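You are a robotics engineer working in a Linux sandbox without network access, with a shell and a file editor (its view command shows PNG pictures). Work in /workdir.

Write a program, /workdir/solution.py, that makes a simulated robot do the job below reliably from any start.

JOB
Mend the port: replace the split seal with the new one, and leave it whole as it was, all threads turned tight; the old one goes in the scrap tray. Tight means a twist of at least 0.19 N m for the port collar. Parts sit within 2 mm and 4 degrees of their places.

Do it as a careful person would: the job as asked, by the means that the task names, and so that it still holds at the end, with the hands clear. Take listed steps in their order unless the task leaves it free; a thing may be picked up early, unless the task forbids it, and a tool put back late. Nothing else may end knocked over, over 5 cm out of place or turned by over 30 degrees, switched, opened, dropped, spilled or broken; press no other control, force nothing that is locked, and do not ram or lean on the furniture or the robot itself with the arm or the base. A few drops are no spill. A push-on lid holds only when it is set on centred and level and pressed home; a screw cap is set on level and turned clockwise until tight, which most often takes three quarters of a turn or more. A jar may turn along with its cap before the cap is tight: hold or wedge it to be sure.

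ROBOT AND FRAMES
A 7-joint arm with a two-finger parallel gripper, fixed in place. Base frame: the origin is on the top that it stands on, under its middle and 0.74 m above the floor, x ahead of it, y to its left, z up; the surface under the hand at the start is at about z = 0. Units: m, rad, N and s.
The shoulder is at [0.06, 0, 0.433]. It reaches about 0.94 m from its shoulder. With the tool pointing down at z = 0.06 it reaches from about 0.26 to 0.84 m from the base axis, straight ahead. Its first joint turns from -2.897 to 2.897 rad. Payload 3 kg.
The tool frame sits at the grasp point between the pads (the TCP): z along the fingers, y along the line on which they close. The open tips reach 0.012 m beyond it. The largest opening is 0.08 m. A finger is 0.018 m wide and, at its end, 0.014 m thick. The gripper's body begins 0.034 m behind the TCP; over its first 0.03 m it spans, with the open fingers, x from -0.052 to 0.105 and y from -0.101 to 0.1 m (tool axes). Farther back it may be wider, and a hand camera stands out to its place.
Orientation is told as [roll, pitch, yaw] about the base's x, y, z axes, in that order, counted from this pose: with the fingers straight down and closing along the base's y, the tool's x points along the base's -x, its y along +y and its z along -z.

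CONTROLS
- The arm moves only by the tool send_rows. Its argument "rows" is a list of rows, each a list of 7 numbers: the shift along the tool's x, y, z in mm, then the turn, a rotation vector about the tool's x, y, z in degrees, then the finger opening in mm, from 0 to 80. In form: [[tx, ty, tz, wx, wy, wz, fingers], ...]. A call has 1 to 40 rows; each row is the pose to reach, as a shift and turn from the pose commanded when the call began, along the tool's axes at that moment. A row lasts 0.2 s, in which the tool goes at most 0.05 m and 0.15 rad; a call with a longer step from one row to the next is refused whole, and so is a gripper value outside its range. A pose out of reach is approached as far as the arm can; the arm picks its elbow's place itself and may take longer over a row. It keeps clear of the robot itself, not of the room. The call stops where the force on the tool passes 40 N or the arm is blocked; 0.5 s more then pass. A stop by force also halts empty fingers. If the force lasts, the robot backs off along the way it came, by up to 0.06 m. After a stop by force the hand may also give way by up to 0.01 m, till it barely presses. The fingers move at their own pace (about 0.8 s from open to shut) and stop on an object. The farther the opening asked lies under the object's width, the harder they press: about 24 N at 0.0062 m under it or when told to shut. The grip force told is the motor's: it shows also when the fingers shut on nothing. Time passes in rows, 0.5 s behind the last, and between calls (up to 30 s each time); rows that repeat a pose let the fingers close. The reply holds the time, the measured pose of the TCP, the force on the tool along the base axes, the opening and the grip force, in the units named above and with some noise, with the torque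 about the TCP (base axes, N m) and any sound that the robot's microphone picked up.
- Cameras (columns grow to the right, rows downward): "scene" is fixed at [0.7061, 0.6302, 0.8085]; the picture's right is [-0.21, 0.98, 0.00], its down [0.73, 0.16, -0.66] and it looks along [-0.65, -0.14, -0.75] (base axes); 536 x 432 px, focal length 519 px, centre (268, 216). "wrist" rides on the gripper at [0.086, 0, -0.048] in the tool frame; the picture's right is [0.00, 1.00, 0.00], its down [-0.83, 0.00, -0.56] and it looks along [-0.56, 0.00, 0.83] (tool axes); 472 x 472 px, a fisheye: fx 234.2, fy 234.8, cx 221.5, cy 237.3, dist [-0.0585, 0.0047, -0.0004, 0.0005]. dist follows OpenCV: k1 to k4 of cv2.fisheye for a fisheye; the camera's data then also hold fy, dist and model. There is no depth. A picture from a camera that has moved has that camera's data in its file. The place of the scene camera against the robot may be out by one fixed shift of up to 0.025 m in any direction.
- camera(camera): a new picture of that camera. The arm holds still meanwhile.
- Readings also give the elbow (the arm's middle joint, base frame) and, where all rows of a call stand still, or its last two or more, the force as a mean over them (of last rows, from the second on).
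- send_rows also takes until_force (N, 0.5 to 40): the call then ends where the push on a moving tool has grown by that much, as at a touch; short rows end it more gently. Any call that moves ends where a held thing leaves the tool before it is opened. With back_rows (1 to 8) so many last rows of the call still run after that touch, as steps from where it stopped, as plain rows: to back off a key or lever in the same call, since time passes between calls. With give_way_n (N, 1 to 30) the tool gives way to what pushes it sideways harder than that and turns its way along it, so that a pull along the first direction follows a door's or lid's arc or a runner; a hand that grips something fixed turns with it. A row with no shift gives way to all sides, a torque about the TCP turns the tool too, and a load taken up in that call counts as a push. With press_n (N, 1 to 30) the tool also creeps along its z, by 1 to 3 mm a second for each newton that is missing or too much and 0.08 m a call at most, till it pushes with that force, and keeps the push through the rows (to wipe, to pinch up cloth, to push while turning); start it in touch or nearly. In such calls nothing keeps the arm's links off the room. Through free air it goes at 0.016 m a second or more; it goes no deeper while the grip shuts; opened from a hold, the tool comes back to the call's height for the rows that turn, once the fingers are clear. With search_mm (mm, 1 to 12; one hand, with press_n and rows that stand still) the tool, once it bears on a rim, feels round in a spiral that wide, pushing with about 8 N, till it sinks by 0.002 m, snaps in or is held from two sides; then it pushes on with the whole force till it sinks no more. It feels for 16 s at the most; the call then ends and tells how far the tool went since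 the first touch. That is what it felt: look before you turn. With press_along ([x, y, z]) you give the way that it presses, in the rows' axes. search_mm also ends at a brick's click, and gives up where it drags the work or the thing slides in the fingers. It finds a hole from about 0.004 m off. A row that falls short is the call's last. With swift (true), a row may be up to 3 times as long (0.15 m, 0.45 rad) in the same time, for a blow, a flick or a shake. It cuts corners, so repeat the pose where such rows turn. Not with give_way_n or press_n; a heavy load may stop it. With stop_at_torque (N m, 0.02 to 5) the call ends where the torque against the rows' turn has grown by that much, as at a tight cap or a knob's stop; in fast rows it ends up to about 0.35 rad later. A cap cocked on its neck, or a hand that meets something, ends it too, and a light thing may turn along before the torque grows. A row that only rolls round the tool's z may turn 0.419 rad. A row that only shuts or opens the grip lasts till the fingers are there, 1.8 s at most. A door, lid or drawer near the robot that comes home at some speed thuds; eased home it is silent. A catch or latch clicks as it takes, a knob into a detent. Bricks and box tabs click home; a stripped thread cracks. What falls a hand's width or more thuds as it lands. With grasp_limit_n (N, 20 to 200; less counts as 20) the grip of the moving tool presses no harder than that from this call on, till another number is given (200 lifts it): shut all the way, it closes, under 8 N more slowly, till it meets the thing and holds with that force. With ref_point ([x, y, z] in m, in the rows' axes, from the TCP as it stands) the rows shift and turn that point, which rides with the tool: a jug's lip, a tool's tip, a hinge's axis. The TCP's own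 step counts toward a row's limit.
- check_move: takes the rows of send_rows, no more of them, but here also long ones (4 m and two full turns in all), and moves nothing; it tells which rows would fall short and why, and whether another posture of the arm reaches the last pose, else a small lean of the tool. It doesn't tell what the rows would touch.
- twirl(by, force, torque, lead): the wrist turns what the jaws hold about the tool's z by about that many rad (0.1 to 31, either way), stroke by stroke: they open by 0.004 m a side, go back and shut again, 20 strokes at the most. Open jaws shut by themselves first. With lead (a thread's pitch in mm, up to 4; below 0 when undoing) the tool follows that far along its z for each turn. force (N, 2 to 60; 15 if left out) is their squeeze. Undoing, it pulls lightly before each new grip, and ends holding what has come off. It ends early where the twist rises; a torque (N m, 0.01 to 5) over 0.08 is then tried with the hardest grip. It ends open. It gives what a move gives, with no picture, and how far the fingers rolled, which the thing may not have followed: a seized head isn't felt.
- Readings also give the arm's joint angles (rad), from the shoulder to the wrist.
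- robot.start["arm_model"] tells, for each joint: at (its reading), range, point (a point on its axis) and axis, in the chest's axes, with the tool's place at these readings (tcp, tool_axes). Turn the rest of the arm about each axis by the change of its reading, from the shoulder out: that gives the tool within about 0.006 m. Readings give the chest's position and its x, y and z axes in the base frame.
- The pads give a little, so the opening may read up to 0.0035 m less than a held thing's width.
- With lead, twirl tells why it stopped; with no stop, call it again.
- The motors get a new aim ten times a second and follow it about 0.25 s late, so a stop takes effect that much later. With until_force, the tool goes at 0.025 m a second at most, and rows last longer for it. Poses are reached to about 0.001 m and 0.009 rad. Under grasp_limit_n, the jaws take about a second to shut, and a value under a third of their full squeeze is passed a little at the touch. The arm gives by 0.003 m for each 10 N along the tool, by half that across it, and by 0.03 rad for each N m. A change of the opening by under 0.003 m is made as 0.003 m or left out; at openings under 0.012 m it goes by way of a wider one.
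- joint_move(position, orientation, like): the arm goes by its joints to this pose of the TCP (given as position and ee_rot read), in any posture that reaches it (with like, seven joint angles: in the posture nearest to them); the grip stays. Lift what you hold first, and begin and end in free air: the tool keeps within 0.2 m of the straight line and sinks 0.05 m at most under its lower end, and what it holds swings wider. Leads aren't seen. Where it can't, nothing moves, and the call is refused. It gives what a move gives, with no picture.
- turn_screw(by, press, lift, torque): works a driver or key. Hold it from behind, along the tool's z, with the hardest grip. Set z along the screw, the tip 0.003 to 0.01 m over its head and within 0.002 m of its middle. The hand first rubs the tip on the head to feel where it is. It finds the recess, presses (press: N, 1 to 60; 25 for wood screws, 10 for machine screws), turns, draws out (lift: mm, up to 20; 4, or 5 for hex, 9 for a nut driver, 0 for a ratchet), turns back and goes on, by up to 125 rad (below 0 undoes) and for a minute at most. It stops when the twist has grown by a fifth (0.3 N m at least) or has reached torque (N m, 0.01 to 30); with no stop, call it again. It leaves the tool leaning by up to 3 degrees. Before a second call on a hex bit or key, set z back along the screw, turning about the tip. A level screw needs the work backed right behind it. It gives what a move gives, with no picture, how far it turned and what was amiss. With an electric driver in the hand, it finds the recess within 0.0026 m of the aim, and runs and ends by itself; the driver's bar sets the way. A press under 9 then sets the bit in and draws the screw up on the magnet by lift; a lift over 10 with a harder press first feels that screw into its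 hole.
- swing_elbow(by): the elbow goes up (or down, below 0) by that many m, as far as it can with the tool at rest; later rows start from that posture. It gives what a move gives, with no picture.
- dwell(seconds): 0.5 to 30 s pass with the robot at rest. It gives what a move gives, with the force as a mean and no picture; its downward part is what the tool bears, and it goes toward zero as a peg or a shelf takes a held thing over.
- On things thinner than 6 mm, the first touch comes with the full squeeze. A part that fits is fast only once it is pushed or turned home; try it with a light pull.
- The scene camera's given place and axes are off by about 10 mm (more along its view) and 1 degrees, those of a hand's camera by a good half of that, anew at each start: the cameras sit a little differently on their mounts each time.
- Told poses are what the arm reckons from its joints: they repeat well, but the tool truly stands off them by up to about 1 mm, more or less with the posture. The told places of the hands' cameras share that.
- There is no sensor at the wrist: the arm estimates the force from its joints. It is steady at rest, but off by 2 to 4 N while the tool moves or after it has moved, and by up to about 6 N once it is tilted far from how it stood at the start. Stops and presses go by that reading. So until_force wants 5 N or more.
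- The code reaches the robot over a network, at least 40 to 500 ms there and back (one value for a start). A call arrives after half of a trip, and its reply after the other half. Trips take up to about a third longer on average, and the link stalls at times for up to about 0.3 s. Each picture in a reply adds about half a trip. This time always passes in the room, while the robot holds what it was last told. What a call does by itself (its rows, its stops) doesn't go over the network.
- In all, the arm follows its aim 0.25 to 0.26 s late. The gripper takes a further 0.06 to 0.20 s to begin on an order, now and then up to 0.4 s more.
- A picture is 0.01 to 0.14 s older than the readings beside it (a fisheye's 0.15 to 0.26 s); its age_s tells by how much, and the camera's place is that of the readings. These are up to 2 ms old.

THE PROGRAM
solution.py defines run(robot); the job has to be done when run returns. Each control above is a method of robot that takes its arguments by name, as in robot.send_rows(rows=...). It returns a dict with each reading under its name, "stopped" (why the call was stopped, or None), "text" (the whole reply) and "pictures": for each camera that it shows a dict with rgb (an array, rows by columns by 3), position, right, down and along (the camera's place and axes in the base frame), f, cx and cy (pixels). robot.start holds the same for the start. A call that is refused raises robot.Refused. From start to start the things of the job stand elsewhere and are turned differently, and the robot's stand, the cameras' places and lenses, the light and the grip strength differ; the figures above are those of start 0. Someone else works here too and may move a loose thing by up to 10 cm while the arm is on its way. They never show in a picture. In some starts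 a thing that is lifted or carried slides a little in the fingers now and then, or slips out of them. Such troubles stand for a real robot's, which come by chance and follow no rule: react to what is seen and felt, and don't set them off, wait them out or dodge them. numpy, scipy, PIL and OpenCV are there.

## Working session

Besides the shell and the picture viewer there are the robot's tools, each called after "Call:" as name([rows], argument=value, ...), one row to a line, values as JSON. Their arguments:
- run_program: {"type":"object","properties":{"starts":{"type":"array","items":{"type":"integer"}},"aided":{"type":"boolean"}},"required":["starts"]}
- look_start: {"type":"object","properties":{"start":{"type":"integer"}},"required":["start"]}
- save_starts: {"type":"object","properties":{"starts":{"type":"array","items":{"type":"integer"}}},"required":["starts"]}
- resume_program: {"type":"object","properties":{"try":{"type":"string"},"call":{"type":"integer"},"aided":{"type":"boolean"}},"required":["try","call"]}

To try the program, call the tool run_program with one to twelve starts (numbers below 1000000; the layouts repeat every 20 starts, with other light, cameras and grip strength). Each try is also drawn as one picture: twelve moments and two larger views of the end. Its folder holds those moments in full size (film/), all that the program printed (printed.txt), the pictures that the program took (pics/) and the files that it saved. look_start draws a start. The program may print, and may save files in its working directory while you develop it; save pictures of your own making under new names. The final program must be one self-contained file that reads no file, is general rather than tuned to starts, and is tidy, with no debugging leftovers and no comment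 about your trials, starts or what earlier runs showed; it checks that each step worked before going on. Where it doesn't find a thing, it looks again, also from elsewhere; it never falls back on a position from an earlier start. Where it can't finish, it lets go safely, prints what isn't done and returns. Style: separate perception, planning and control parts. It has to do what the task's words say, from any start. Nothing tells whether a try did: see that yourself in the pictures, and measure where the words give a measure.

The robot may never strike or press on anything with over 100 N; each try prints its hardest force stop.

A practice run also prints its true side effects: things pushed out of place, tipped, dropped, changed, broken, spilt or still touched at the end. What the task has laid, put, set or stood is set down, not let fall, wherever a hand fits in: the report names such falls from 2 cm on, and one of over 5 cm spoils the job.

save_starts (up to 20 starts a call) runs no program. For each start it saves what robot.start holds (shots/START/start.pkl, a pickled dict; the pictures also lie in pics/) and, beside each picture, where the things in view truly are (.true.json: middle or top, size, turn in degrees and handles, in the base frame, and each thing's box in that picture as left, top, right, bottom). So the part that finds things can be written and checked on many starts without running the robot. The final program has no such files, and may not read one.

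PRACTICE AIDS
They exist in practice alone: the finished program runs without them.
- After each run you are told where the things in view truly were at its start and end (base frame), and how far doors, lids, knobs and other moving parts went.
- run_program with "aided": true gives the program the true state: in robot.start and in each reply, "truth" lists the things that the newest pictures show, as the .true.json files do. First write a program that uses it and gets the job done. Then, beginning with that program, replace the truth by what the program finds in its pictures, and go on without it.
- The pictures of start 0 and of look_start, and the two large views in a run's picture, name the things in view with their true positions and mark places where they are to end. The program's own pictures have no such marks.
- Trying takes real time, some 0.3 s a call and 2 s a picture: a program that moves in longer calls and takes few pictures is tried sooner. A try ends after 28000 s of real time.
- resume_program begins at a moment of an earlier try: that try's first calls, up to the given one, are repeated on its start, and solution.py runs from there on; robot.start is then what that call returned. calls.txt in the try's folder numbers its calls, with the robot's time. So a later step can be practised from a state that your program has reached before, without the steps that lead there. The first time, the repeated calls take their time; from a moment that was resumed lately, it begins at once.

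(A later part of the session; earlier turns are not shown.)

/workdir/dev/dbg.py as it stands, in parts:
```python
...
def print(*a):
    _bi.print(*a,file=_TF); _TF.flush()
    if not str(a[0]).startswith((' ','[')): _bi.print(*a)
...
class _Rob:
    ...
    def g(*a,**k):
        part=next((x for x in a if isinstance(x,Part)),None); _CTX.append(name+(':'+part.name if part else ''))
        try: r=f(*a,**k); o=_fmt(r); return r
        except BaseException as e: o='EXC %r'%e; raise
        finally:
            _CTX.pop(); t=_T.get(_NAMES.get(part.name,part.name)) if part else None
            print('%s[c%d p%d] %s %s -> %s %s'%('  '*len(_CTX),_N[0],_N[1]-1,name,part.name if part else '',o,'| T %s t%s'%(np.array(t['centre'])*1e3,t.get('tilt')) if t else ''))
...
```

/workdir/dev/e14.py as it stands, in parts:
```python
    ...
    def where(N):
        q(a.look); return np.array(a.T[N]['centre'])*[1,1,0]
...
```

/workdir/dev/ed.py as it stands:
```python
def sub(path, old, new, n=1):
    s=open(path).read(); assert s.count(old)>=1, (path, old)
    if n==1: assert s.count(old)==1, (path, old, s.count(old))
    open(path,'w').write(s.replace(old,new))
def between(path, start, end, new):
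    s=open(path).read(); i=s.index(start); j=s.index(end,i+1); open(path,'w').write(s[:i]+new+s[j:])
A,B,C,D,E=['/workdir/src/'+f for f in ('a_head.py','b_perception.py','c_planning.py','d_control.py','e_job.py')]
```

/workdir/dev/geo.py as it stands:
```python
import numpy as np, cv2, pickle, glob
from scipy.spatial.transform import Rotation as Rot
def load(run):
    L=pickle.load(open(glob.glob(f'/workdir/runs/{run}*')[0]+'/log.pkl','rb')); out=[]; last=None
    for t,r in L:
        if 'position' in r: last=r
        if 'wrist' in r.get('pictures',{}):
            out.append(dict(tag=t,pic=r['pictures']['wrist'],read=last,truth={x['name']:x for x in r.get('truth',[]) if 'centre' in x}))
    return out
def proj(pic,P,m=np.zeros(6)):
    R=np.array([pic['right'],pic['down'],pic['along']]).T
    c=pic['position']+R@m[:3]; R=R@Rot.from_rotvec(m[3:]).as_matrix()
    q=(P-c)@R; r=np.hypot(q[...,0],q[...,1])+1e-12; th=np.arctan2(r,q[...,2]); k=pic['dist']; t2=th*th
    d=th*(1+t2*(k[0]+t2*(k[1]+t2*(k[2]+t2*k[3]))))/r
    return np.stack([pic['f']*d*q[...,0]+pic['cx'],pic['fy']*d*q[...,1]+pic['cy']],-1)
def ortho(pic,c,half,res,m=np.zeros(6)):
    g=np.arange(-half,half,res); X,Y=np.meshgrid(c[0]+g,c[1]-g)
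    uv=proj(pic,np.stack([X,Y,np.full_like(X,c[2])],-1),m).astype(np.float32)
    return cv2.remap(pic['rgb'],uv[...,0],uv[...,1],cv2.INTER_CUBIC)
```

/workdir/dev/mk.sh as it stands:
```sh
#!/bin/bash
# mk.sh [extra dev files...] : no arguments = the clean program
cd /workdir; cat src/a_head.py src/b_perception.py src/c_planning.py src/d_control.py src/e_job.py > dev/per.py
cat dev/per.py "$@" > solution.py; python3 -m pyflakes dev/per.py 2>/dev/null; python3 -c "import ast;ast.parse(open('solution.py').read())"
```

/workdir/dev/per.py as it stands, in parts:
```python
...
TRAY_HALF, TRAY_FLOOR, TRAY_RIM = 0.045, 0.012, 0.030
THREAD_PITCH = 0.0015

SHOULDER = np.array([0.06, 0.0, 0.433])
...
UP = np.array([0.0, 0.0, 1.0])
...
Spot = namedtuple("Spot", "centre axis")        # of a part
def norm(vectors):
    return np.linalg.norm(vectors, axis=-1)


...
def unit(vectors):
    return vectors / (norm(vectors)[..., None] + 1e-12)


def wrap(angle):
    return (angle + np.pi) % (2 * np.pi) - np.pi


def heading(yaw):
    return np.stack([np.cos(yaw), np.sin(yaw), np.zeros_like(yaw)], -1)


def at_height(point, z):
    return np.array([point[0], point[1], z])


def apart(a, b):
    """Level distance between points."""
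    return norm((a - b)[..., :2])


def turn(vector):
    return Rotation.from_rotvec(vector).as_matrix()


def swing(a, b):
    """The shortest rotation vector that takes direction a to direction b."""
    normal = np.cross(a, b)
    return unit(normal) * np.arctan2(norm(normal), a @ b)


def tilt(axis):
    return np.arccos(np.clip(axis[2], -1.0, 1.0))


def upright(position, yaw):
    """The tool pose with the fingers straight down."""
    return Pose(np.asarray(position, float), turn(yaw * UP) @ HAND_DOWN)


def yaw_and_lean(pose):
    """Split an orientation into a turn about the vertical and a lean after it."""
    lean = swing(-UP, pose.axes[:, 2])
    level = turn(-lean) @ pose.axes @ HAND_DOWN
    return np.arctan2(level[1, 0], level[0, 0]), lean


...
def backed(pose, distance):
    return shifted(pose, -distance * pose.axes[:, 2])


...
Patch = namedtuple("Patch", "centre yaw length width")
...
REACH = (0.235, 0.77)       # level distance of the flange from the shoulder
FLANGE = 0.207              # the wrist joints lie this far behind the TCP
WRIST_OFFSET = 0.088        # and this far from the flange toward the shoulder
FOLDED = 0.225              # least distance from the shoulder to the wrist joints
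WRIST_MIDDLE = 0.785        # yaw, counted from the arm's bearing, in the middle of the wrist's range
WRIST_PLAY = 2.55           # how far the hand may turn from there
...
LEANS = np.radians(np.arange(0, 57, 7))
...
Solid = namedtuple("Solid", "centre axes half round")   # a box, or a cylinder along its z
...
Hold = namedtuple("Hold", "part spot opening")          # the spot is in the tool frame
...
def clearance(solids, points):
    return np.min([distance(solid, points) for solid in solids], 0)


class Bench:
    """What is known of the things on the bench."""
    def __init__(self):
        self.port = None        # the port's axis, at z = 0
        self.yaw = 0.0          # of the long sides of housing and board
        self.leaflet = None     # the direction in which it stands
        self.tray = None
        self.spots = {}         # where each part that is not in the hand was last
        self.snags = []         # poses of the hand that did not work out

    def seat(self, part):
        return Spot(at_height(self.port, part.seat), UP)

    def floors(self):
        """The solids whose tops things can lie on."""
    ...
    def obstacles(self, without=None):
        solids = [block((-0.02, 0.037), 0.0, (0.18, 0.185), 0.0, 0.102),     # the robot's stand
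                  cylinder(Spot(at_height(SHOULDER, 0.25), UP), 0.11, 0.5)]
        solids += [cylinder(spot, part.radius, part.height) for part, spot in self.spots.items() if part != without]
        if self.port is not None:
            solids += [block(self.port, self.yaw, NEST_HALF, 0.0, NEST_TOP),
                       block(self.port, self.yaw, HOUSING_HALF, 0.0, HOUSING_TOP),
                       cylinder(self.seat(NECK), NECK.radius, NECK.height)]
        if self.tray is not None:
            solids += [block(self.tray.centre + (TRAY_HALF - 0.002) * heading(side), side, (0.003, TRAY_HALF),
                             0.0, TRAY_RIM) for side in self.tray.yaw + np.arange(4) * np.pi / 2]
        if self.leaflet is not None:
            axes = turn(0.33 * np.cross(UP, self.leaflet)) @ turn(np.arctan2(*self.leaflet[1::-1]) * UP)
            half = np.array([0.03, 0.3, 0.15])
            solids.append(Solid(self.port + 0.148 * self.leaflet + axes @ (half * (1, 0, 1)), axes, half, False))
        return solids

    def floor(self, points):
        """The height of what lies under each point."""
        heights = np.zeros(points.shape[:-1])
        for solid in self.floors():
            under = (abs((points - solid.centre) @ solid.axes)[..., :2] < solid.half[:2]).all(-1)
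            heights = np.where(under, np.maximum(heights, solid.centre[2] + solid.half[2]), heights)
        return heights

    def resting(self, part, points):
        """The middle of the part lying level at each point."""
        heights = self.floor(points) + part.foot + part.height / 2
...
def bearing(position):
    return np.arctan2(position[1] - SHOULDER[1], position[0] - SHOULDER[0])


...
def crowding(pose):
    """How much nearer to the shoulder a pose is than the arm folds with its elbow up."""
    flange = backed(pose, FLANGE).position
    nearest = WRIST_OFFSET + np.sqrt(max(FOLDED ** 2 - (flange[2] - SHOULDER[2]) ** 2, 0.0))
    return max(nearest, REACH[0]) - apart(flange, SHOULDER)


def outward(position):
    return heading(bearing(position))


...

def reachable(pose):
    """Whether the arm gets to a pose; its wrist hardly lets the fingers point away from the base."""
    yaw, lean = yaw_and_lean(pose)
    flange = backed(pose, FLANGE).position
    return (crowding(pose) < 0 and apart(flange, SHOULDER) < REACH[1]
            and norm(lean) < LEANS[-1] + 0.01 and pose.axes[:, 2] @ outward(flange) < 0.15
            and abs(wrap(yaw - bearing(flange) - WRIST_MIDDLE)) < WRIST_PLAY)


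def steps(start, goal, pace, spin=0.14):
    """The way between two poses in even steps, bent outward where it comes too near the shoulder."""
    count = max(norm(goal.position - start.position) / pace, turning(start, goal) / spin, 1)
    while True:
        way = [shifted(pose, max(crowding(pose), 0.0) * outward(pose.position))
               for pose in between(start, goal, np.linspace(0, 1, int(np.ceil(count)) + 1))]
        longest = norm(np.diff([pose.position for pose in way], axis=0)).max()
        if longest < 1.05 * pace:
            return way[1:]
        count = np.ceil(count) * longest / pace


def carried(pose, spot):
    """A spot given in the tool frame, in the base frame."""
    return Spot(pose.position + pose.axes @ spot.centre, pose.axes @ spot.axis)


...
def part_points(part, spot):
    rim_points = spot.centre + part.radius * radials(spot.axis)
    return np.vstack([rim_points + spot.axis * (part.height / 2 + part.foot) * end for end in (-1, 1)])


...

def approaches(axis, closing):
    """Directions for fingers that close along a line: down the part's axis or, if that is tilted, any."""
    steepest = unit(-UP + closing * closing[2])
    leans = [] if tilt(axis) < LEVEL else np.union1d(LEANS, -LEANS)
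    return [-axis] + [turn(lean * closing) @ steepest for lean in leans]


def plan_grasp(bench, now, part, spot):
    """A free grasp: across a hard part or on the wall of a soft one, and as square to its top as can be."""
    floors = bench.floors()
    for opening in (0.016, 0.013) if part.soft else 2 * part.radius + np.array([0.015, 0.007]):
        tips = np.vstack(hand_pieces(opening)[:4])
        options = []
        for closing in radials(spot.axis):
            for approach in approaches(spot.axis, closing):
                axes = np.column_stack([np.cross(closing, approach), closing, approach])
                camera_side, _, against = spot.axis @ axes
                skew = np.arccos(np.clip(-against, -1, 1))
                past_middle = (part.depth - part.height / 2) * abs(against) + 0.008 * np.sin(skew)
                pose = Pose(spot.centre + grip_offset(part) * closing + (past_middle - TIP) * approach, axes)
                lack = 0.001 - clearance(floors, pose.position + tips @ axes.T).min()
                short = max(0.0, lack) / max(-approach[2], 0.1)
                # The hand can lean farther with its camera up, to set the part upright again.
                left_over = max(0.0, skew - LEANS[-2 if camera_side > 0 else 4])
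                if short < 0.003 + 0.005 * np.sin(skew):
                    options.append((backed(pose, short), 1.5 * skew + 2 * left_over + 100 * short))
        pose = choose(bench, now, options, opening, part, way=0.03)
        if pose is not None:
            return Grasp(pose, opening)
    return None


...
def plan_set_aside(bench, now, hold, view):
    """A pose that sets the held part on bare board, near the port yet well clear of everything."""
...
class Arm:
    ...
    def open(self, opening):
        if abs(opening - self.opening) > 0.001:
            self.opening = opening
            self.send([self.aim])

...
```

```bash
cd /workdir && cat > dev/layouts.py <<'E'
import json,glob,numpy as np
def truth(i):
    T={}
    for f in glob.glob(f'/workdir/shots/{i}/pics/*.true.json'):
        for t in json.load(open(f))['things']:
            if 'centre' in t: T[t['name']]=t
    return T
if __name__=='__main__':
  np.set_printoptions(precision=3,suppress=True,linewidth=200)
  for i in range(20):
    T=truth(i)
    h=T.get('teal dive housing'); l=T.get('housing port leaflet'); tr=T.get('scrap tray'); n=T.get('new seal'); b=T.get('housing repair board')
    if not h: print(i,list(T)); continue
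    p=np.array(h['centre'][:2]); y=np.radians(h['yaw']); R=np.array([[np.cos(y),np.sin(y)],[-np.sin(y),np.cos(y)]])
    f=lambda t: None if t is None else R@(np.array(t['centre'][:2])-p)
    print(i,p,'r%.2f'%np.linalg.norm(p-[.06,0]),h['yaw'],'B',f(b),'L',f(l),l and l['size'][:2],'T',f(tr),'N',f(n),'base',R@(np.array([.06,0])-p))
E
python3 dev/layouts.py
```

```text
0 [0.163 0.573] r0.58 45.0 B [-0.001  0.005] L None None T [-0.037 -0.11 ] N [-0.212 -0.079] base [-0.478 -0.332]
1 [0.52 0.19] r0.50 0.0 B [0.    0.005] L None None T [ 0.2   -0.025] N [-0.155  0.061] base [-0.46 -0.19]
2 [ 0.403 -0.007] r0.34 -135.0 B [0.    0.006] L None None T None N [-0.127 -0.164] base [ 0.238 -0.247]
3 [0.52 0.19] r0.50 0.0 B [0.    0.005] L [-0.062  0.271] [0.42, 0.193] T [ 0.2   -0.025] N [-0.229  0.047] base [-0.46 -0.19]
4 [0.52 0.19] r0.50 0.0 B [0.    0.005] L [0.003 0.261] [0.42, 0.193] T [ 0.2   -0.025] N [-0.123 -0.024] base [-0.46 -0.19]
5 [0.47 0.29] r0.50 0.0 B [0.    0.005] L None None T [ 0.2   -0.025] N [-0.038 -0.099] base [-0.41 -0.29]
6 [0.52 0.24] r0.52 0.0 B [0.    0.005] L None None T [ 0.2   -0.025] N [-0.199  0.023] base [-0.46 -0.24]
7 [0.52 0.29] r0.54 0.0 B [0.    0.005] L [0.078 0.252] [0.42, 0.193] T None N [-0.288 -0.028] base [-0.46 -0.29]
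8 [0.52 0.19] r0.50 0.0 B [0.    0.005] L [0.016 0.266] [0.42, 0.193] T [ 0.2   -0.025] N [-0.263  0.02 ] base [-0.46 -0.19]
9 [ 0.14 -0.42] r0.43 -90.0 B [0.    0.005] L [-0.054  0.253] [0.42, 0.193] T [ 0.2   -0.025] N [-0.167 -0.125] base [-0.42 -0.08]
10 [0.163 0.431] r0.44 45.0 B [-0.     0.006] L None None T [ 0.2   -0.025] N [-0.176  0.042] base [-0.378 -0.232]
11 [0.163 0.573] r0.58 45.0 B [-0.001  0.005] L [-0.011  0.254] [0.42, 0.193] T [ 0.2   -0.025] N [-0.255 -0.055] base [-0.478 -0.332]
12 [0.52 0.19] r0.50 0.0 B [0.    0.005] L [0.056 0.254] [0.42, 0.193] T None N [-0.214  0.033] base [-0.46 -0.19]
13 [0.42 0.24] r0.43 0.0 B [0.    0.005] L [-0.017  0.267] [0.42, 0.193] T [ 0.2   -0.025] N [-0.092 -0.076] base [-0.36 -0.24]
14 [0.52 0.29] r0.54 0.0 B [0.    0.005] L None None T None N [-0.218 -0.111] base [-0.46 -0.29]
15 [0.52 0.19] r0.50 0.0 B None L None None T None N [-0.237 -0.036] base [-0.46 -0.19]
16 [ 0.29 -0.52] r0.57 -90.0 B [0.    0.005] L None None T [ 0.2   -0.025] N [-0.159  0.005] base [-0.52 -0.23]
17 ['new seal', 'port window', 'silver pressure ring', 'port collar']
18 [0.127 0.467] r0.47 45.0 B [-0.     0.004] L [0.037 0.259] [0.42, 0.193] T None N [-0.132 -0.035] base [-0.378 -0.283]
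19 [0.42 0.24] r0.43 0.0 B [0.    0.005] L None None T [-0.045 -0.108] N [-0.14  -0.011] base [-0.36 -0.24]
```

```bash
cd /workdir && cat dev/lean.py; ls runs | tail -3; grep -v '!' runs/033*/trace.txt | grep -v '^ *\[' | cut -c1-150 | head -70
```

```text
def _lean_run(self):
    arm=self.arm; b0=bearing(arm.aim.position)
    k=int(self.arm.robot.start['pictures']['wrist']['rgb'].sum())%1000
    arm.travel(at_level(arm.aim,0.3))
    b=0.5
    for r in (0.70,0.62,0.53,0.46,0.40,0.34,0.28):
        up=upright(at_height(SHOULDER+r*heading(b),0.09),b+WRIST_MIDDLE)
        arm.move(at_level(up,0.2),0.045); arm.move(up,0.045); arm.raise_elbow()
        print('r',r,'q',np.round(arm.reading['joint angles'],2).tolist())
        for deg in (14,28,49):
            out=[]
            for az in range(0,181,30):   # 0 = fingers inward
                d=-heading(b+np.radians(az))
                g=Pose(up.position,turn(np.radians(deg)*np.cross(d,-UP)*-1)@up.axes)
                arm.move(g,0.04); e=turning(g,arm.pose); q=arm.reading['joint angles']; el=(arm.reading['elbow']-SHOULDER)@sideways(up.position)
                arm.aim=arm.pose if e>0.03 else arm.aim
                arm.move(up,0.04); e2=turning(up,arm.pose); q2=arm.reading['joint angles']; el2=(arm.reading['elbow']-SHOULDER)@sideways(up.position)
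                out.append('%d:%s %+.1f %+.1f e%+.0f>%+.1f,%+.0f%s'%(az,'ok' if e<0.03 else 'X%.0f'%np.degrees(e),q[4],q[5],el*100,q2[4],el2*100,'' if e2<0.03 else 'XX'))
                arm.aim=arm.pose; arm.move(up,0.04); arm.raise_elbow()
                if abs(arm.reading['joint angles'][4])>1.5:
                    far=upright(at_height(SHOULDER+0.62*heading(b),0.25),b+WRIST_MIDDLE)
                    arm.move(far,0.04); arm.aim=arm.pose; out[-1]+='R%+.1f'%arm.reading['joint angles'][4]
                    if abs(arm.reading['joint angles'][4])>1.0:
                        try: arm.call(arm.robot.joint_move,position=far.position.tolist(),orientation=[0,0,b+WRIST_MIDDLE],like=[b,0.6,0,1.7,0,0.8,-0.785]); arm.aim=arm.pose; out[-1]+='J'
                        except Setback: out[-1]+='j'
                    arm.move(up,0.04)
            print(' ',deg,' | '.join(out))
Job.run=_lean_run
031_start31
032_start16
033_start16
r 0.7 q [-0.74, 0.45, 0.37, 2.02, -0.23, 0.67, -0.88]
  14 0:X41 -0.2 +0.6 e-18>-0.2,-18XX | 30:X47 -0.2 +0.5 e-18>-0.3,-18XX | 60:X49 -0.3 +0.4 e-17>-0.3,-17XX | 90:X51 -0.3 +0.3 e-17>-0.3,-17XX | 120:X5
  28 0:X65 -0.4 +0.2 e-16>-0.4,-15XX | 30:X62 -0.4 +0.2 e-15>-0.4,-15XX | 60:X57 -0.4 +0.2 e-14>-0.5,-14XX | 90:X53 -0.5 +0.1 e-13>-0.5,-13XX | 120:X5
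  49 0:X81 -0.6 +0.1 e-10>-0.6,-10XX | 30:X74 -0.6 +0.1 e-9>-0.6,-9XX | 60:X65 -0.6 +0.1 e-8>-0.6,-8XX | 90:X56 -0.6 +0.2 e-6>-0.6,-5XX | 120:X53 -0.7
r 0.62 q [0.03, 0.64, 0.2, 2.05, -0.99, 0.39, 0.42]
  14 0:X43 -1.0 +0.4 e-10>-0.9,-10XX | 30:X28 -0.7 +0.5 e-8>-0.7,-8XX | 60:X22 -0.5 +0.4 e-5>-0.5,-5XX | 90:X19 -0.5 +0.4 e-5>-0.5,-5XX | 120:ok -0.7 
  28 0:X31 -0.3 +0.4 e-3>-0.3,-3XX | 30:X21 -0.3 +0.6 e-2>-0.3,-4 | 60:X3 -0.5 +0.9 e+3>-0.4,-1XX | 90:ok -0.6 +0.7 e+5>-0.4,-2XX | 120:ok -0.7 +0.3 e
  49 0:X53 -0.2 +0.4 e-2>-0.2,-2XX | 30:X43 -0.2 +0.6 e-0>-0.2,-0XX | 60:X6 -0.5 +1.3 e+8>-0.2,-2XX | 90:X3 -0.6 +0.9 e+12>-0.3,+1XX | 120:X13 -0.6 +0
r 0.53 q [0.23, 0.65, 0.22, 2.2, -0.37, 0.34, -0.53]
  14 0:ok -0.3 +0.7 e-6>-0.4,-5 | 30:ok -0.4 +0.7 e-3>-0.4,-5 | 60:ok -0.5 +0.6 e-0>-0.4,-4 | 90:ok -0.5 +0.4 e+2>-0.3,-4 | 120:ok -0.6 +0.2 e+3>-0.3,
  28 0:ok -0.3 +1.0 e-6>-0.4,-5 | 30:ok -0.4 +1.0 e-2>-0.4,-5 | 60:ok -0.6 +0.8 e+2>-0.4,-5 | 90:ok -0.8 +0.5 e+6>-0.4,-5 | 120:ok -0.9 +0.1 e+11>-0.4
  49 0:X13 -0.2 +1.2 e-4>-0.3,-4 | 30:ok -0.3 +1.5 e+3>-0.3,-4 | 60:ok -0.5 +1.2 e+8>-0.3,-4 | 90:ok -0.8 +0.8 e+14>-0.3,-4 | 120:X2 -0.6 +0.1 e+25>-0
r 0.46 q [0.24, 0.55, 0.17, 2.43, -0.5, 0.2, -0.41]
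  14 0:ok -0.4 +0.6 e-6>-0.5,-5 | 30:ok -0.5 +0.5 e-3>-0.5,-5 | 60:ok -0.6 +0.4 e-1>-0.5,-5 | 90:ok -0.7 +0.3 e+2>-0.5,-5 | 120:ok -0.7 +0.0 e+5>-0.5,
  28 0:ok -0.1 +0.9 e-1>-0.1,-1 | 30:ok -0.2 +0.8 e+3>-0.1,-1 | 60:ok -0.3 +0.6 e+8>-0.1,-1 | 90:ok -0.3 +0.3 e+14>-0.1,-1 | 120:ok -0.1 -0.1 e+18>-0.
  49 0:X2 -0.1 +1.4 e-3>-0.3,-3XX | 30:ok -0.3 +1.3 e+3>-0.3,-3 | 60:ok -0.5 +1.1 e+10>-0.3,-2 | 90:ok -0.6 +0.6 e+18>-0.3,-2 | 120:ok -0.2 -0.1 e+29>
r 0.4 q [0.47, 0.47, -0.0, 2.63, -0.16, 0.04, -0.66]
  14 0:ok -0.1 +0.4 e-2>-0.2,-1 | 30:ok -0.2 +0.4 e+2>-0.2,-1 | 60:ok -0.2 +0.3 e+5>-0.1,-1 | 90:ok -0.2 +0.1 e+9>-0.2,-1 | 120:ok -0.1 -0.1 e+9>-0.2,
  28 0:ok -0.1 +0.8 e-3>-0.3,-2 | 30:ok -0.3 +0.7 e+2>-0.3,-2 | 60:ok -0.4 +0.5 e+8>-0.2,-2 | 90:ok -0.4 +0.2 e+16>-0.2,-1 | 120:ok -0.0 -0.2 e+20>-0.
  49 0:ok -0.2 +1.3 e-7>-0.6,-4 | 30:ok -0.4 +1.2 e-1>-0.7,-5 | 60:ok -0.7 +1.1 e+6>-0.7,-4 | 90:ok -1.0 +0.7 e+13>-0.6,-4 | 120:ok -0.4 -0.1 e+30>-0.
r 0.34 q [0.45, 0.44, -0.1, 2.76, -0.68, -0.07, -0.25]
  14 0:ok -0.5 +0.4 e-6>-0.8,-2 | 30:ok -0.6 +0.3 e-3>-0.8,-2 | 60:ok -0.8 +0.2 e+1>-0.8,-3 | 90:ok -0.9 +0.0 e+6>-0.9,-3 | 120:ok -0.7 -0.3 e+13>-0.9
  28 0:ok -0.4 +0.7 e-7>-0.8,-3 | 30:ok -0.5 +0.7 e-2>-0.8,-3 | 60:ok -0.7 +0.5 e+3>-0.8,-2 | 90:ok -0.9 +0.2 e+11>-0.8,-2 | 120:ok -0.4 -0.3 e+23>-0.
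  49 0:ok -0.3 +1.2 e-9>-1.0,-3 | 30:ok -0.5 +1.2 e-2>-1.0,-4 | 60:ok -0.7 +1.0 e+5>-1.0,-3 | 90:ok -1.1 +0.7 e+11>-1.0,-4 | 120:ok -0.4 -0.1 e+31>-1.
r 0.28 q [0.87, 0.51, -0.57, 2.85, -1.07, -0.31, 0.12]
  14 0:ok -0.8 +0.3 e-8>-1.9,-7R-0.5 | 30:ok -0.9 +0.3 e-5>-1.8,-4R-0.4 | 60:ok -1.1 +0.2 e-1>-1.7,-4R-0.4 | 90:ok -1.6 +0.2 e-2>-1.8,-5R-0.4 | 120:ok
  28 0:ok -0.3 +0.6 e-5>-0.6,+1 | 30:ok -0.4 +0.5 e+2>-0.6,+1 | 60:ok -0.5 +0.3 e+10>-0.6,+2 | 90:ok -0.1 -0.0 e+20>-0.6,+1 | 120:ok +0.3 -0.4 e+22>-0
  49 0:ok +0.0 +1.0 e+0>+0.0,+0 | 30:ok -0.0 +0.9 e+12>+0.1,-0 | 60:ok +0.2 +0.7 e+25>+0.2,-0 | 90:ok +0.6 +0.4 e+31>+0.3,-1 | 120:ok +1.6 -0.4 e+29>+
Not done: take the port apart; put the split seal in the scrap tray; fit the new seal, the window and the pressure ring; screw the collar on tight.
setbacks 0
```

```bash
cd /workdir && grep -v '!' runs/033*/trace.txt | grep -v '^ *\[' | awk '/^r /{print $1,$2; next} /\|/{n=split($0,a,"|"); print "  ",$1,a[5],"|",a[6],"|",a[7]}' | tail -20
```

```text
r 0.53
   14  120:ok -0.6 +0.2 e+3>-0.3,-4  |  150:ok -0.5 -0.0 e+2>-0.4,-5  |  180:ok -0.5 -0.1 e-2>-0.4,-5
   28  120:ok -0.9 +0.1 e+11>-0.4,-5  |  150:X12 -0.6 -0.1 e+3>-0.5,-5  |  180:ok -0.5 -0.5 e+4>-0.5,-7
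   49  120:X2 -0.6 +0.1 e+25>-0.3,-4  |  150:X17 -2.2 +0.3 e-4>-0.8,-11  |  180:X6 -2.8 +0.7 e-30>-1.4,-23
r 0.46
   14  120:ok -0.7 +0.0 e+5>-0.5,-5  |  150:ok -0.7 -0.2 e+5>-0.5,-5  |  180:ok -0.6 -0.2 e+1>-0.6,-6
   28  120:ok -0.1 -0.1 e+18>-0.1,-1  |  150:ok +0.0 -0.5 e+14>-0.2,-2  |  180:ok -2.4 +0.5 e-23>-1.3,-19
   49  120:ok -0.2 -0.1 e+29>-0.3,-3  |  150:ok -2.4 +0.9 e-4>-0.9,-11  |  180:X5 -2.9 +0.8 e-32>-1.6,-28
r 0.4
   14  120:ok -0.1 -0.1 e+9>-0.2,-1  |  150:ok -0.1 -0.3 e+7>-0.3,-2  |  180:ok -0.2 -0.4 e+1>-0.3,-2
   28  120:ok -0.0 -0.2 e+20>-0.3,-2  |  150:ok -2.3 +0.5 e-9>-1.1,-11  |  180:ok -2.5 +0.7 e-27>-1.5,-23
   49  120:ok -0.4 -0.1 e+30>-0.6,-4  |  150:ok -2.5 +1.0 e-8>-1.2,-12  |  180:X9 -2.9 +0.9 e-32>-1.7,-29
r 0.34
   14  120:ok -0.7 -0.3 e+13>-0.9,-3  |  150:ok -0.6 -0.5 e+13>-1.0,-4  |  180:ok -0.4 -0.6 e+5>-0.7,-2
   28  120:ok -0.4 -0.3 e+23>-0.9,-3  |  150:ok -2.4 +0.6 e-11>-1.4,-11  |  180:ok -2.6 +0.7 e-28>-1.7,-22
   49  120:ok -0.4 -0.1 e+31>-1.1,-4  |  150:ok -2.5 +1.1 e-9>-1.4,-11  |  180:X12 -2.9 +0.8 e-31>-1.7,-26
r 0.28
   14  120:ok -2.1 +0.3 e-4>-1.9,-6R-0.4  |  150:ok -0.3 -0.6 e+11>-0.7,+2  |  180:X2 -0.3 -0.6 e+3>-0.4,+1
   28  120:ok +0.3 -0.4 e+22>-0.5,+1  |  150:X13 -0.0 -0.6 e+9>-0.3,+1  |  180:X16 -0.0 -0.6 e+0>-0.0,-0
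   49  120:ok +1.6 -0.4 e+29>+0.0,+0  |  150:X34 -0.0 -0.6 e+8>-0.3,+1  |  180:X36 +0.0 -0.6 e+0>-0.0,-0
```

```bash
cd /workdir && cat > dev/mc.py <<'E'
# mc.py N : how often a fallen part can be grasped
import sys; sys.path.insert(0,'dev')
import numpy as np, per as S, layouts, pickle, time, os
from collections import Counter
from multiprocessing import Pool
np.set_printoptions(precision=0,suppress=True,linewidth=200)
ORI=[S.UP]+[S.turn(t*S.heading(a))@S.UP for t in np.radians(np.arange(5,56,5)) for a in np.linspace(0,2*np.pi,16,endpoint=False)]
ROT=np.array([S.turn(S.swing(S.UP,a)) for a in ORI])
def bench_of(i,part,rng):
    T=layouts.truth(i); h=T.get('teal dive housing') or layouts.truth(1)['teal dive housing']
    b=S.Bench(); b.port=np.array([*h['centre'][:2],0]); b.yaw=np.radians(h['yaw']); al,ac=S.heading(b.yaw),S.heading(b.yaw+np.pi/2); b.leaflet=ac
    off=(-0.04,-0.11) if i in (0,19) else (0.2,-0.025)
    b.tray=S.Patch(S.at_height(b.port+off[0]*al+off[1]*ac,S.TRAY_RIM),b.yaw,.09,.09)
    order=[S.COLLAR,S.RING,S.WINDOW,S.NEW_SEAL]
    k=order.index(S.NEW_SEAL if part.soft else part)
    for p in order[k+1:]: b.spots[p]=b.seat(p)
    S.bare_board=lambda v,pl,r: np.ones(len(pl),bool)
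    now=S.upright(S.at_height(b.port,.12),S.bearing(b.port)+S.WRIST_MIDDLE)
    for p in order[:k]:
        hold=S.Hold(p,S.Spot(np.array([0,0,S.TIP-p.depth+p.height/2]),-S.UP),2*p.radius+.015)
        pose=S.plan_set_aside(b,now,hold,None); b.spots[p]=S.carried(pose,hold.spot)
    return b,now
def height(b,xy,foot):
    z=np.zeros(xy.shape[:-1]); P=np.concatenate([xy,z[...,None]],-1)
    for s in b.obstacles()+b.floors():
        if abs(s.axes[2,2])<.99: continue
        l=abs((P-s.centre)@s.axes); ins=(S.norm(l[...,:2])<s.half[0]) if s.round else (l[...,:2]<s.half[:2]).all(-1)
        z=np.where(ins,np.maximum(z,s.centre[2]+s.half[-1]),z)
    return np.maximum(z,((P-b.port)@b.leaflet-foot)/.34)
def settle(b,part,xy,foot):
    a=np.linspace(0,2*np.pi,40,endpoint=False)
    pts=np.vstack([r*S.heading(a)+z*S.UP for r,z in ([(part.radius,-part.height/2),(part.radius,part.height/2),(part.radius-.003,-part.height/2)]+[(r,-part.height/2-part.foot) for r in (.0155,.01,.005) if part.foot])])
    W=pts@ROT.transpose(0,2,1); z=(height(b,xy+W[...,:2],foot)-W[...,2]).max(1); k=z.argmin()
    return S.Spot(np.array([*xy,z[k]]),ORI[k])
def cases(i,n):
    rng=np.random.default_rng(i); out=[]
    for part in (S.WINDOW,S.RING,S.NEW_SEAL):
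        b,now=bench_of(i,part,rng); foot=rng.uniform(.155,.175); al,ac=S.heading(b.yaw),b.leaflet
        m=0
        while m<n:
            x,y=rng.normal(0,.11),rng.normal(0,.07)
            y=min(y,foot-rng.uniform(.005,.03)); p=b.port+x*al+y*ac
            if S.apart(p,b.port)<.012 or S.clearance(b.obstacles()[:2],p+.01*S.UP)<.02: continue
            sp=settle(b,part,p[:2],foot)
            t=np.degrees(S.tilt(sp.axis))
            if t>50 or (sp.centre[2]>.035 and (abs(x)>.046 or abs(y)>.033)) or (t>3 and rng.random()<.6): continue
            out.append((i,part.name,sp,x,y)); m+=1
    return out
PARTS={p.name:p for p in (S.WINDOW,S.RING,S.NEW_SEAL)}
def one(args):
    i,n=args; f=f'/tmp/mc_{i}_{n}.pkl'
    if not os.path.exists(f): pickle.dump([(a,b,tuple(c),x,y) for a,b,c,x,y in cases(i,n)],open(f,'wb'))
    res=[]; B={}
    for _,name,sp,x,y in pickle.load(open(f,'rb')):
        part=PARTS[name]; sp=S.Spot(*sp)
        if name not in B: B[name]=bench_of(i,part,None)
        import copy; b,now=copy.deepcopy(B[name]); b.spots[part]=sp
        if hasattr(b,'make_room'): b.make_room(part,sp)
        t0=time.process_time(); g=S.plan_grasp(b,now,part,sp); dt=time.process_time()-t0
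        res.append((i,name,x,y,sp.centre[2],np.degrees(S.tilt(sp.axis)),S.apart(sp.centre,S.SHOULDER),g and np.degrees(S.norm(S.yaw_and_lean(g.pose)[1])),dt))
    return res
if __name__=='__main__':
    n=int(sys.argv[1]); R=sum(Pool(2).map(one,[(i,n) for i in (0,1,2,5,6,9,10,13,16,18)]),[])
    pickle.dump(R,open('/tmp/mc_res.pkl','wb'))
    def kind(r):
        i,name,x,y,z,t,rad,l,dt=r
        return ('leaflet' if y>.115 else 'base' if rad<.26 else 'top' if z>.05 else 'byhousing' if abs(x)<.1 and abs(y)<.085 else 'other')+(' tilted' if t>7 else ' flat')
    for name in PARTS:
        tot=Counter(kind(r) for r in R if r[1]==name); bad=Counter(kind(r) for r in R if r[1]==name and r[7] is None)
        print(name,sum(bad.values()),'/',sum(tot.values()),{k:f'{bad[k]}/{v}' for k,v in sorted(tot.items())})
    print('time mean %.2f max %.2f'%(np.mean([r[8] for r in R]),max(r[8] for r in R)),'leans',Counter(int(r[7]//10)*10 for r in R if r[7] is not None))
E
dev/mk.sh; time python3 dev/mc.py 30
```

```text
port window 41 / 300 {'base flat': '5/7', 'byhousing flat': '21/84', 'byhousing tilted': '0/9', 'leaflet flat': '5/6', 'leaflet tilted': '2/2', 'other flat': '7/145', 'other tilted': '1/12', 'top flat': '0/16', 'top tilted': '0/19'}
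pressure ring 45 / 300 {'base flat': '6/12', 'base tilted': '0/1', 'byhousing flat': '15/67', 'byhousing tilted': '0/17', 'leaflet flat': '8/8', 'leaflet tilted': '5/5', 'other flat': '10/161', 'other tilted': '1/10', 'top flat': '0/8', 'top tilted': '0/11'}
new seal 38 / 300 {'base flat': '5/8', 'byhousing flat': '1/80', 'byhousing tilted': '1/22', 'leaflet flat': '10/10', 'leaflet tilted': '9/10', 'other flat': '5/113', 'other tilted': '7/33', 'top flat': '0/6', 'top tilted': '0/18'}
time mean 0.13 max 1.72 leans Counter({0: 685, 10: 48, 20: 26, 30: 10, 40: 7})
real	1m47.727s
user	2m53.743s
sys	0m3.894s
```

```bash
cd /workdir && cp -r src dev/src_v1 && PYTHONPATH=dev python3 - <<'E'
from ed import *
sub(C,'''FOLDED = 0.225              # least distance from the shoulder to the wrist joints
''','''UPPER_ARM, FOREARM = 0.327, 0.393
FOREARM_CRANK = 0.21        # the forearm's axis points this far under the line from elbow to wrist
FOLDED = 0.225              # least distance from the shoulder to the wrist joints
BENT_BACK = -0.56           # the fingers bend no farther outward from the forearm's axis
''')
between(C,'def reachable(pose):','def steps(','''def wrist_bend(pose):
    """The angle from the forearm's axis inward to the fingers, with the elbow up."""
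    flange = backed(pose, FLANGE).position
    out, up = apart(flange, SHOULDER) - WRIST_OFFSET, flange[2] - SHOULDER[2]
    span = np.hypot(out, up)
    at_wrist = np.arccos(min((FOREARM ** 2 + span ** 2 - UPPER_ARM ** 2) / (2 * FOREARM * span), 1.0))
    return np.arctan2(up, out) - at_wrist - FOREARM_CRANK + np.arccos(pose.axes[:, 2] @ outward(flange))


def reachable(pose):
    yaw, lean = yaw_and_lean(pose)
    flange = backed(pose, FLANGE).position
    return (crowding(pose) < 0 and apart(flange, SHOULDER) < REACH[1]
            and norm(lean) < LEANS[-1] + 0.01 and wrist_bend(pose) > BENT_BACK + 0.3 * norm(lean)
            and abs(wrap(yaw - bearing(flange) - WRIST_MIDDLE)) < WRIST_PLAY)


''')
sub(C,'''        self.leaflet = None     # the direction in which it stands
''','''        self.leaflet = None     # the direction in which it stands
        self.leaflet_foot = LEAFLET_FOOT[0]
''')
between(C,'''        if self.leaflet is not None:
            axes =''','''    def floor(self''','''        if self.leaflet is not None:
            axes = turn(LEAFLET_LEAN * np.cross(UP, self.leaflet)) @ turn(np.arctan2(*self.leaflet[1::-1]) * UP)
            half = np.array([0.03, 0.3, 0.15])
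            solids.append(Solid(self.port + self.leaflet_foot * self.leaflet + axes @ (half * (1, 0, 1)),
                                axes, half, False))
        return solids

    def make_room(self, part, spot):
        """The leaflet stands at least as far back as a part that is seen in front of it."""
        if self.leaflet is not None:
            points = part_points(part, spot) - self.port
            farthest = (points @ self.leaflet - np.tan(LEAFLET_LEAN) * points[:, 2]).max()
            if self.leaflet_foot < farthest < LEAFLET_FOOT[1]:
                self.leaflet_foot = farthest

''')
sub(A,'''THREAD_PITCH''','''LEAFLET_FOOT, LEAFLET_LEAN = (0.152, 0.18), 0.33      # its least and greatest distance from the port
THREAD_PITCH''')
between(C,'def approaches(','def plan_grasp(','''def approaches(axis, closing):
    """Directions for fingers that close along a line: down the part's axis, or leaning about that line."""
    steepest = unit(-UP + closing * closing[2])
    return [-axis] + list(turn(np.outer(np.r_[LEANS, -LEANS[1:]], closing)) @ steepest)


''')
E
dev/mk.sh; time python3 dev/mc.py 30
```

```text
port window 6 / 300 {'base flat': '1/7', 'byhousing flat': '0/84', 'byhousing tilted': '0/9', 'leaflet flat': '2/6', 'leaflet tilted': '0/2', 'other flat': '3/145', 'other tilted': '0/12', 'top flat': '0/16', 'top tilted': '0/19'}
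pressure ring 17 / 300 {'base flat': '3/12', 'base tilted': '0/1', 'byhousing flat': '2/67', 'byhousing tilted': '1/17', 'leaflet flat': '2/8', 'leaflet tilted': '4/5', 'other flat': '4/161', 'other tilted': '1/10', 'top flat': '0/8', 'top tilted': '0/11'}
new seal 15 / 300 {'base flat': '1/8', 'byhousing flat': '0/80', 'byhousing tilted': '1/22', 'leaflet flat': '3/10', 'leaflet tilted': '3/10', 'other flat': '1/113', 'other tilted': '6/33', 'top flat': '0/6', 'top tilted': '0/18'}
time mean 0.32 max 1.95 leans Counter({0: 695, 10: 107, 20: 38, 30: 15, 40: 7})
real	2m58.113s
user	5m5.172s
sys	0m0.194s
```

```bash
cd /workdir && cat > dev/mcbad.py <<'E'
import pickle,numpy as np
for r in pickle.load(open('/tmp/mc_res.pkl','rb')):
    if r[7] is None: print(r[0],r[1][-6:],'xy %.0f %.0f z%.0f t%.0f r%.0f'%(r[2]*1e3,r[3]*1e3,r[4]*1e3,r[5],r[6]*1e3))
E
python3 dev/mcbad.py | paste - - | column -t -s$'\t'; python3 - <<'E'
import sys; sys.path.insert(0,'dev')
import mc,numpy as np,per as S
for i in (0,1,2,5,6,9,10,13,16,18):
    b,now=mc.bench_of(i,S.NEW_SEAL,None)
    print(i,{p.name[-6:]:((s.centre-b.port)@S.turn(b.yaw*S.UP))[:2]*1e3 for p,s in b.spots.items()})
E
```

```text
0 {'collar': array([124.,  18.]), 'e ring': array([-124.,  -18.]), 'window': array([-115.,   62.])}
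1 {'collar': array([-125.,  -12.]), 'e ring': array([113.,  63.]), 'window': array([-112.,   75.])}
2 {'collar': array([-124.,  -18.]), 'e ring': array([115.,  62.]), 'window': array([-106.,   71.])}
5 {'collar': array([-125.,  -12.]), 'e ring': array([113.,  63.]), 'window': array([-112.,   75.])}
6 {'collar': array([-125.,  -12.]), 'e ring': array([113.,  63.]), 'window': array([-112.,   75.])}
9 {'collar': array([-125.,  -12.]), 'e ring': array([112.,  63.]), 'window': array([-113.,   75.])}
10 {'collar': array([-124.,   18.]), 'e ring': array([115.,  62.]), 'window': array([ 97., -80.])}
13 {'collar': array([-125.,  -12.]), 'e ring': array([113.,  63.]), 'window': array([-112.,   75.])}
16 {'collar': array([-125.,  -12.]), 'e ring': array([112.,  63.]), 'window': array([-113.,   75.])}
18 {'collar': array([-124.,  -18.]), 'e ring': array([115.,  62.]), 'window': array([-106.,   71.])}bash: column: command not found
```

```bash
cd /workdir && python3 dev/mcbad.py | paste - - 
```

```text
0 e ring xy -31 115 z12 t0 r632	0 e ring xy 15 138 z13 t25 r682
0 e ring xy -77 -32 z12 t0 r501	0 e ring xy 303 73 z9 t10 r880
0 w seal xy -90 -68 z25 t45 r470	0 w seal xy -123 81 z21 t25 r544
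1 window xy -13 145 z9 t5 r558	1 w seal xy -132 78 z21 t25 r423
1 w seal xy 44 132 z10 t15 r598	2 e ring xy 24 -70 z12 t0 r277
2 e ring xy 38 -62 z16 t10 r272	2 e ring xy 150 -91 z12 t0 r179
2 e ring xy 8 107 z12 t0 r422	2 e ring xy 90 -188 z4 t0 r159
2 w seal xy 161 28 z25 t40 r286	2 w seal xy 59 121 z12 t0 r410
5 e ring xy -21 124 z12 t15 r568	5 w seal xy 6 127 z11 t20 r589
6 window xy 192 -10 z20 t0 r691	9 e ring xy -313 142 z4 t0 r246
9 w seal xy -247 -22 z12 t0 r182	10 window xy 43 121 z16 t0 r549
10 window xy 182 -12 z20 t0 r601	10 window xy -107 -32 z16 t0 r336
10 e ring xy -115 128 z11 t20 r446	10 e ring xy -162 -205 z4 t0 r218
10 e ring xy 211 -14 z16 t0 r628	10 w seal xy 124 72 z19 t20 r587
10 w seal xy -128 -147 z4 t0 r263	13 w seal xy 10 122 z12 t0 r518
13 w seal xy 239 29 z25 t40 r657	16 e ring xy 2 108 z12 t0 r622
16 e ring xy 259 99 z12 t0 r846	16 e ring xy -2 133 z10 t15 r632
16 w seal xy -42 129 z11 t15 r598	16 w seal xy 166 -21 z29 t45 r717
18 window xy -219 -99 z16 t0 r243	18 w seal xy 34 120 z12 t0 r576
```

```bash
cd /workdir && grep -h "feel_top" runs/029_*/trace.txt runs/031_*/trace.txt | sed -E 's/.*feel_top (.*) -> ([-0-9.]+).*/\1 \2/' | awk '{v=$NF*1000; $NF=""; printf "%s%.1f ", ($0 ~ /collar/ ? "C" : $0 ~ /window/ ? "W" : $0 ~ /ring/ ? "R" : "S"), v}'; echo; python3 - <<'E'
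import sys; sys.path.insert(0,'dev')
import geo, numpy as np, cv2
ims=[]
for run in ('031_start20','031_start28'):
    P=geo.load(run)
    for i,p in enumerate(P):
        t=p['truth'].get('port window')
        if t and p['tag'].endswith(('inspect:port window','find:port window')) and t['centre'][2]<.03:
            c=np.array(t['centre']); d=np.linalg.norm(c-p['pic']['position'])
            if d<.15:
                uv=geo.proj(p['pic'],c).astype(int); im=p['pic']['rgb'][max(uv[1]-55,0):uv[1]+55,max(uv[0]-55,0):uv[0]+55,::-1]
                im=cv2.resize(im,(330,330),interpolation=cv2.INTER_CUBIC); im=(255*(im/255)**.7).astype(np.uint8)
                cv2.putText(im,'%s p%d t%d'%(run[-2:],i,t['tilt']),(5,20),0,.6,(0,255,255),2); ims.append(im)
print(len(ims)); ims=ims[:2]+ims[2:8][:6]
while len(ims)%4: ims.append(ims[0]*0)
cv2.imwrite('dev/v.png',np.vstack([np.hstack(ims[r:r+4]) for r in range(0,len(ims),4)]))
E
```

```text
C105.7 R101.6 W96.0 S84.7 S84.6 W96.0 R101.5 C105.6 C105.1 R101.1 W95.6 S84.0 S84.1 W95.4 R100.9 C104.8 C105.6 R101.3 W95.9 S84.4 S84.3 W95.9 R101.5 C105.3 C104.9 R101.1 W95.4 S0.0 S84.2 S83.9 W95.6 R101.1 C105.0 C105.5 R101.4 W96.1 S84.5 S87.0 S84.7 W96.1 R101.4 C105.7 C105.3 W96.1 S84.3 S84.4 W95.7 R101.3 S1.0 C105.1 R101.2 W95.6 S84.2 S84.0 W95.6 R101.4 C105.3 C105.8 R101.8 W96.2 S84.9 S84.6 W96.0 R101.7 C105.8 C106.3 R102.2 W96.9 S85.5 S85.7 W97.1 R102.6 C106.2 C104.8 R101.1 W95.5 S83.9 S83.8 W95.6 R101.2 C105.0 C105.4 R101.2 W95.7 S84.4 S84.3 W95.8 R101.6 C105.4 C105.5 R101.7 W96.3 S84.7 S84.9 W96.2 R101.7 C106.0 C0.2 C-0.2 S-0.2 W-0.6 R-0.1 C-0.1 C0.2 C-0.6 S-0.3 W-0.8 R-0.3 C-0.6 C-0.1 C0.1 S-0.1 C0.6 S0.6 W-0.2 R0.4 C-0.4 S-0.6 C0.0 S-0.0 W-0.5 C-0.1 
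53
```

View /workdir/dev/v.png

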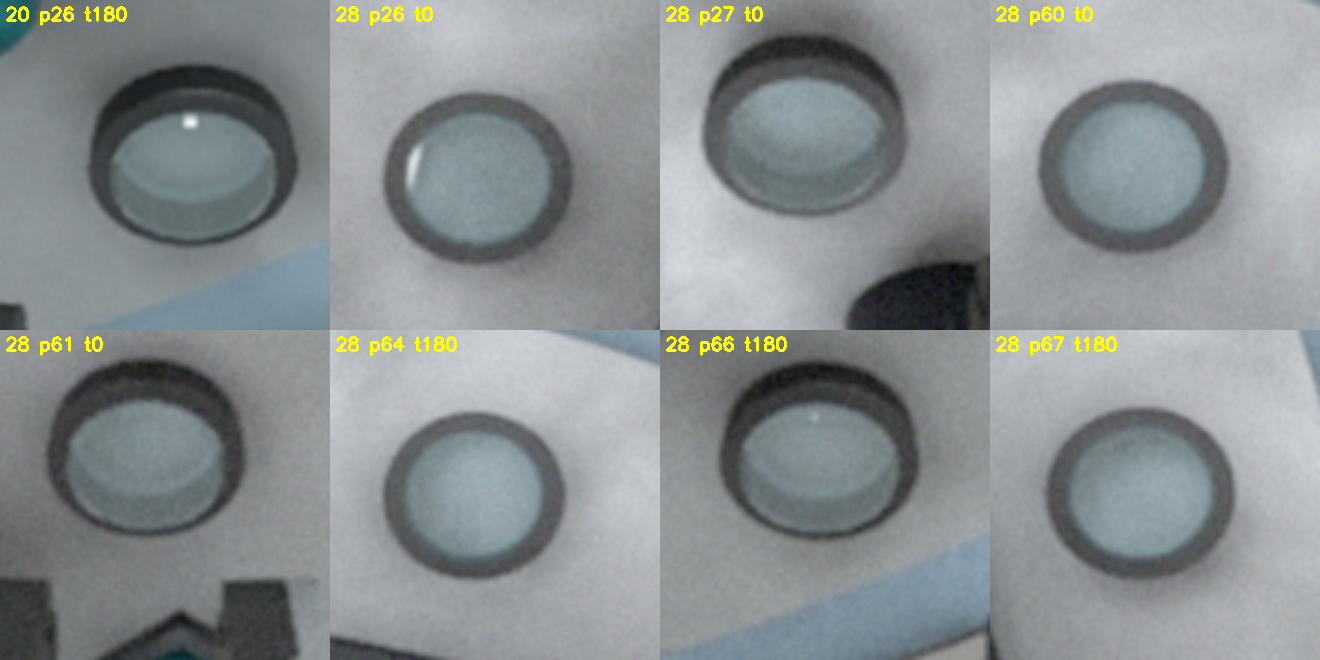

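```bash
cd /workdir; python3 - <<'E'
import cv2,numpy as np
ims=[cv2.resize(cv2.imread(f'shots/{i}/pics/000_scene.png'),(402,324),interpolation=cv2.INTER_AREA) for i in (16,9,2,0,10,7,13,17,18)]
for im,i in zip(ims,(16,9,2,0,10,7,13,17,18)): cv2.putText(im,str(i),(5,20),0,.7,(0,255,255),2)
cv2.imwrite('dev/v.png',np.vstack([np.hstack(ims[r:r+3]) for r in (0,3,6)]))
E
```

```text
(no output)
```

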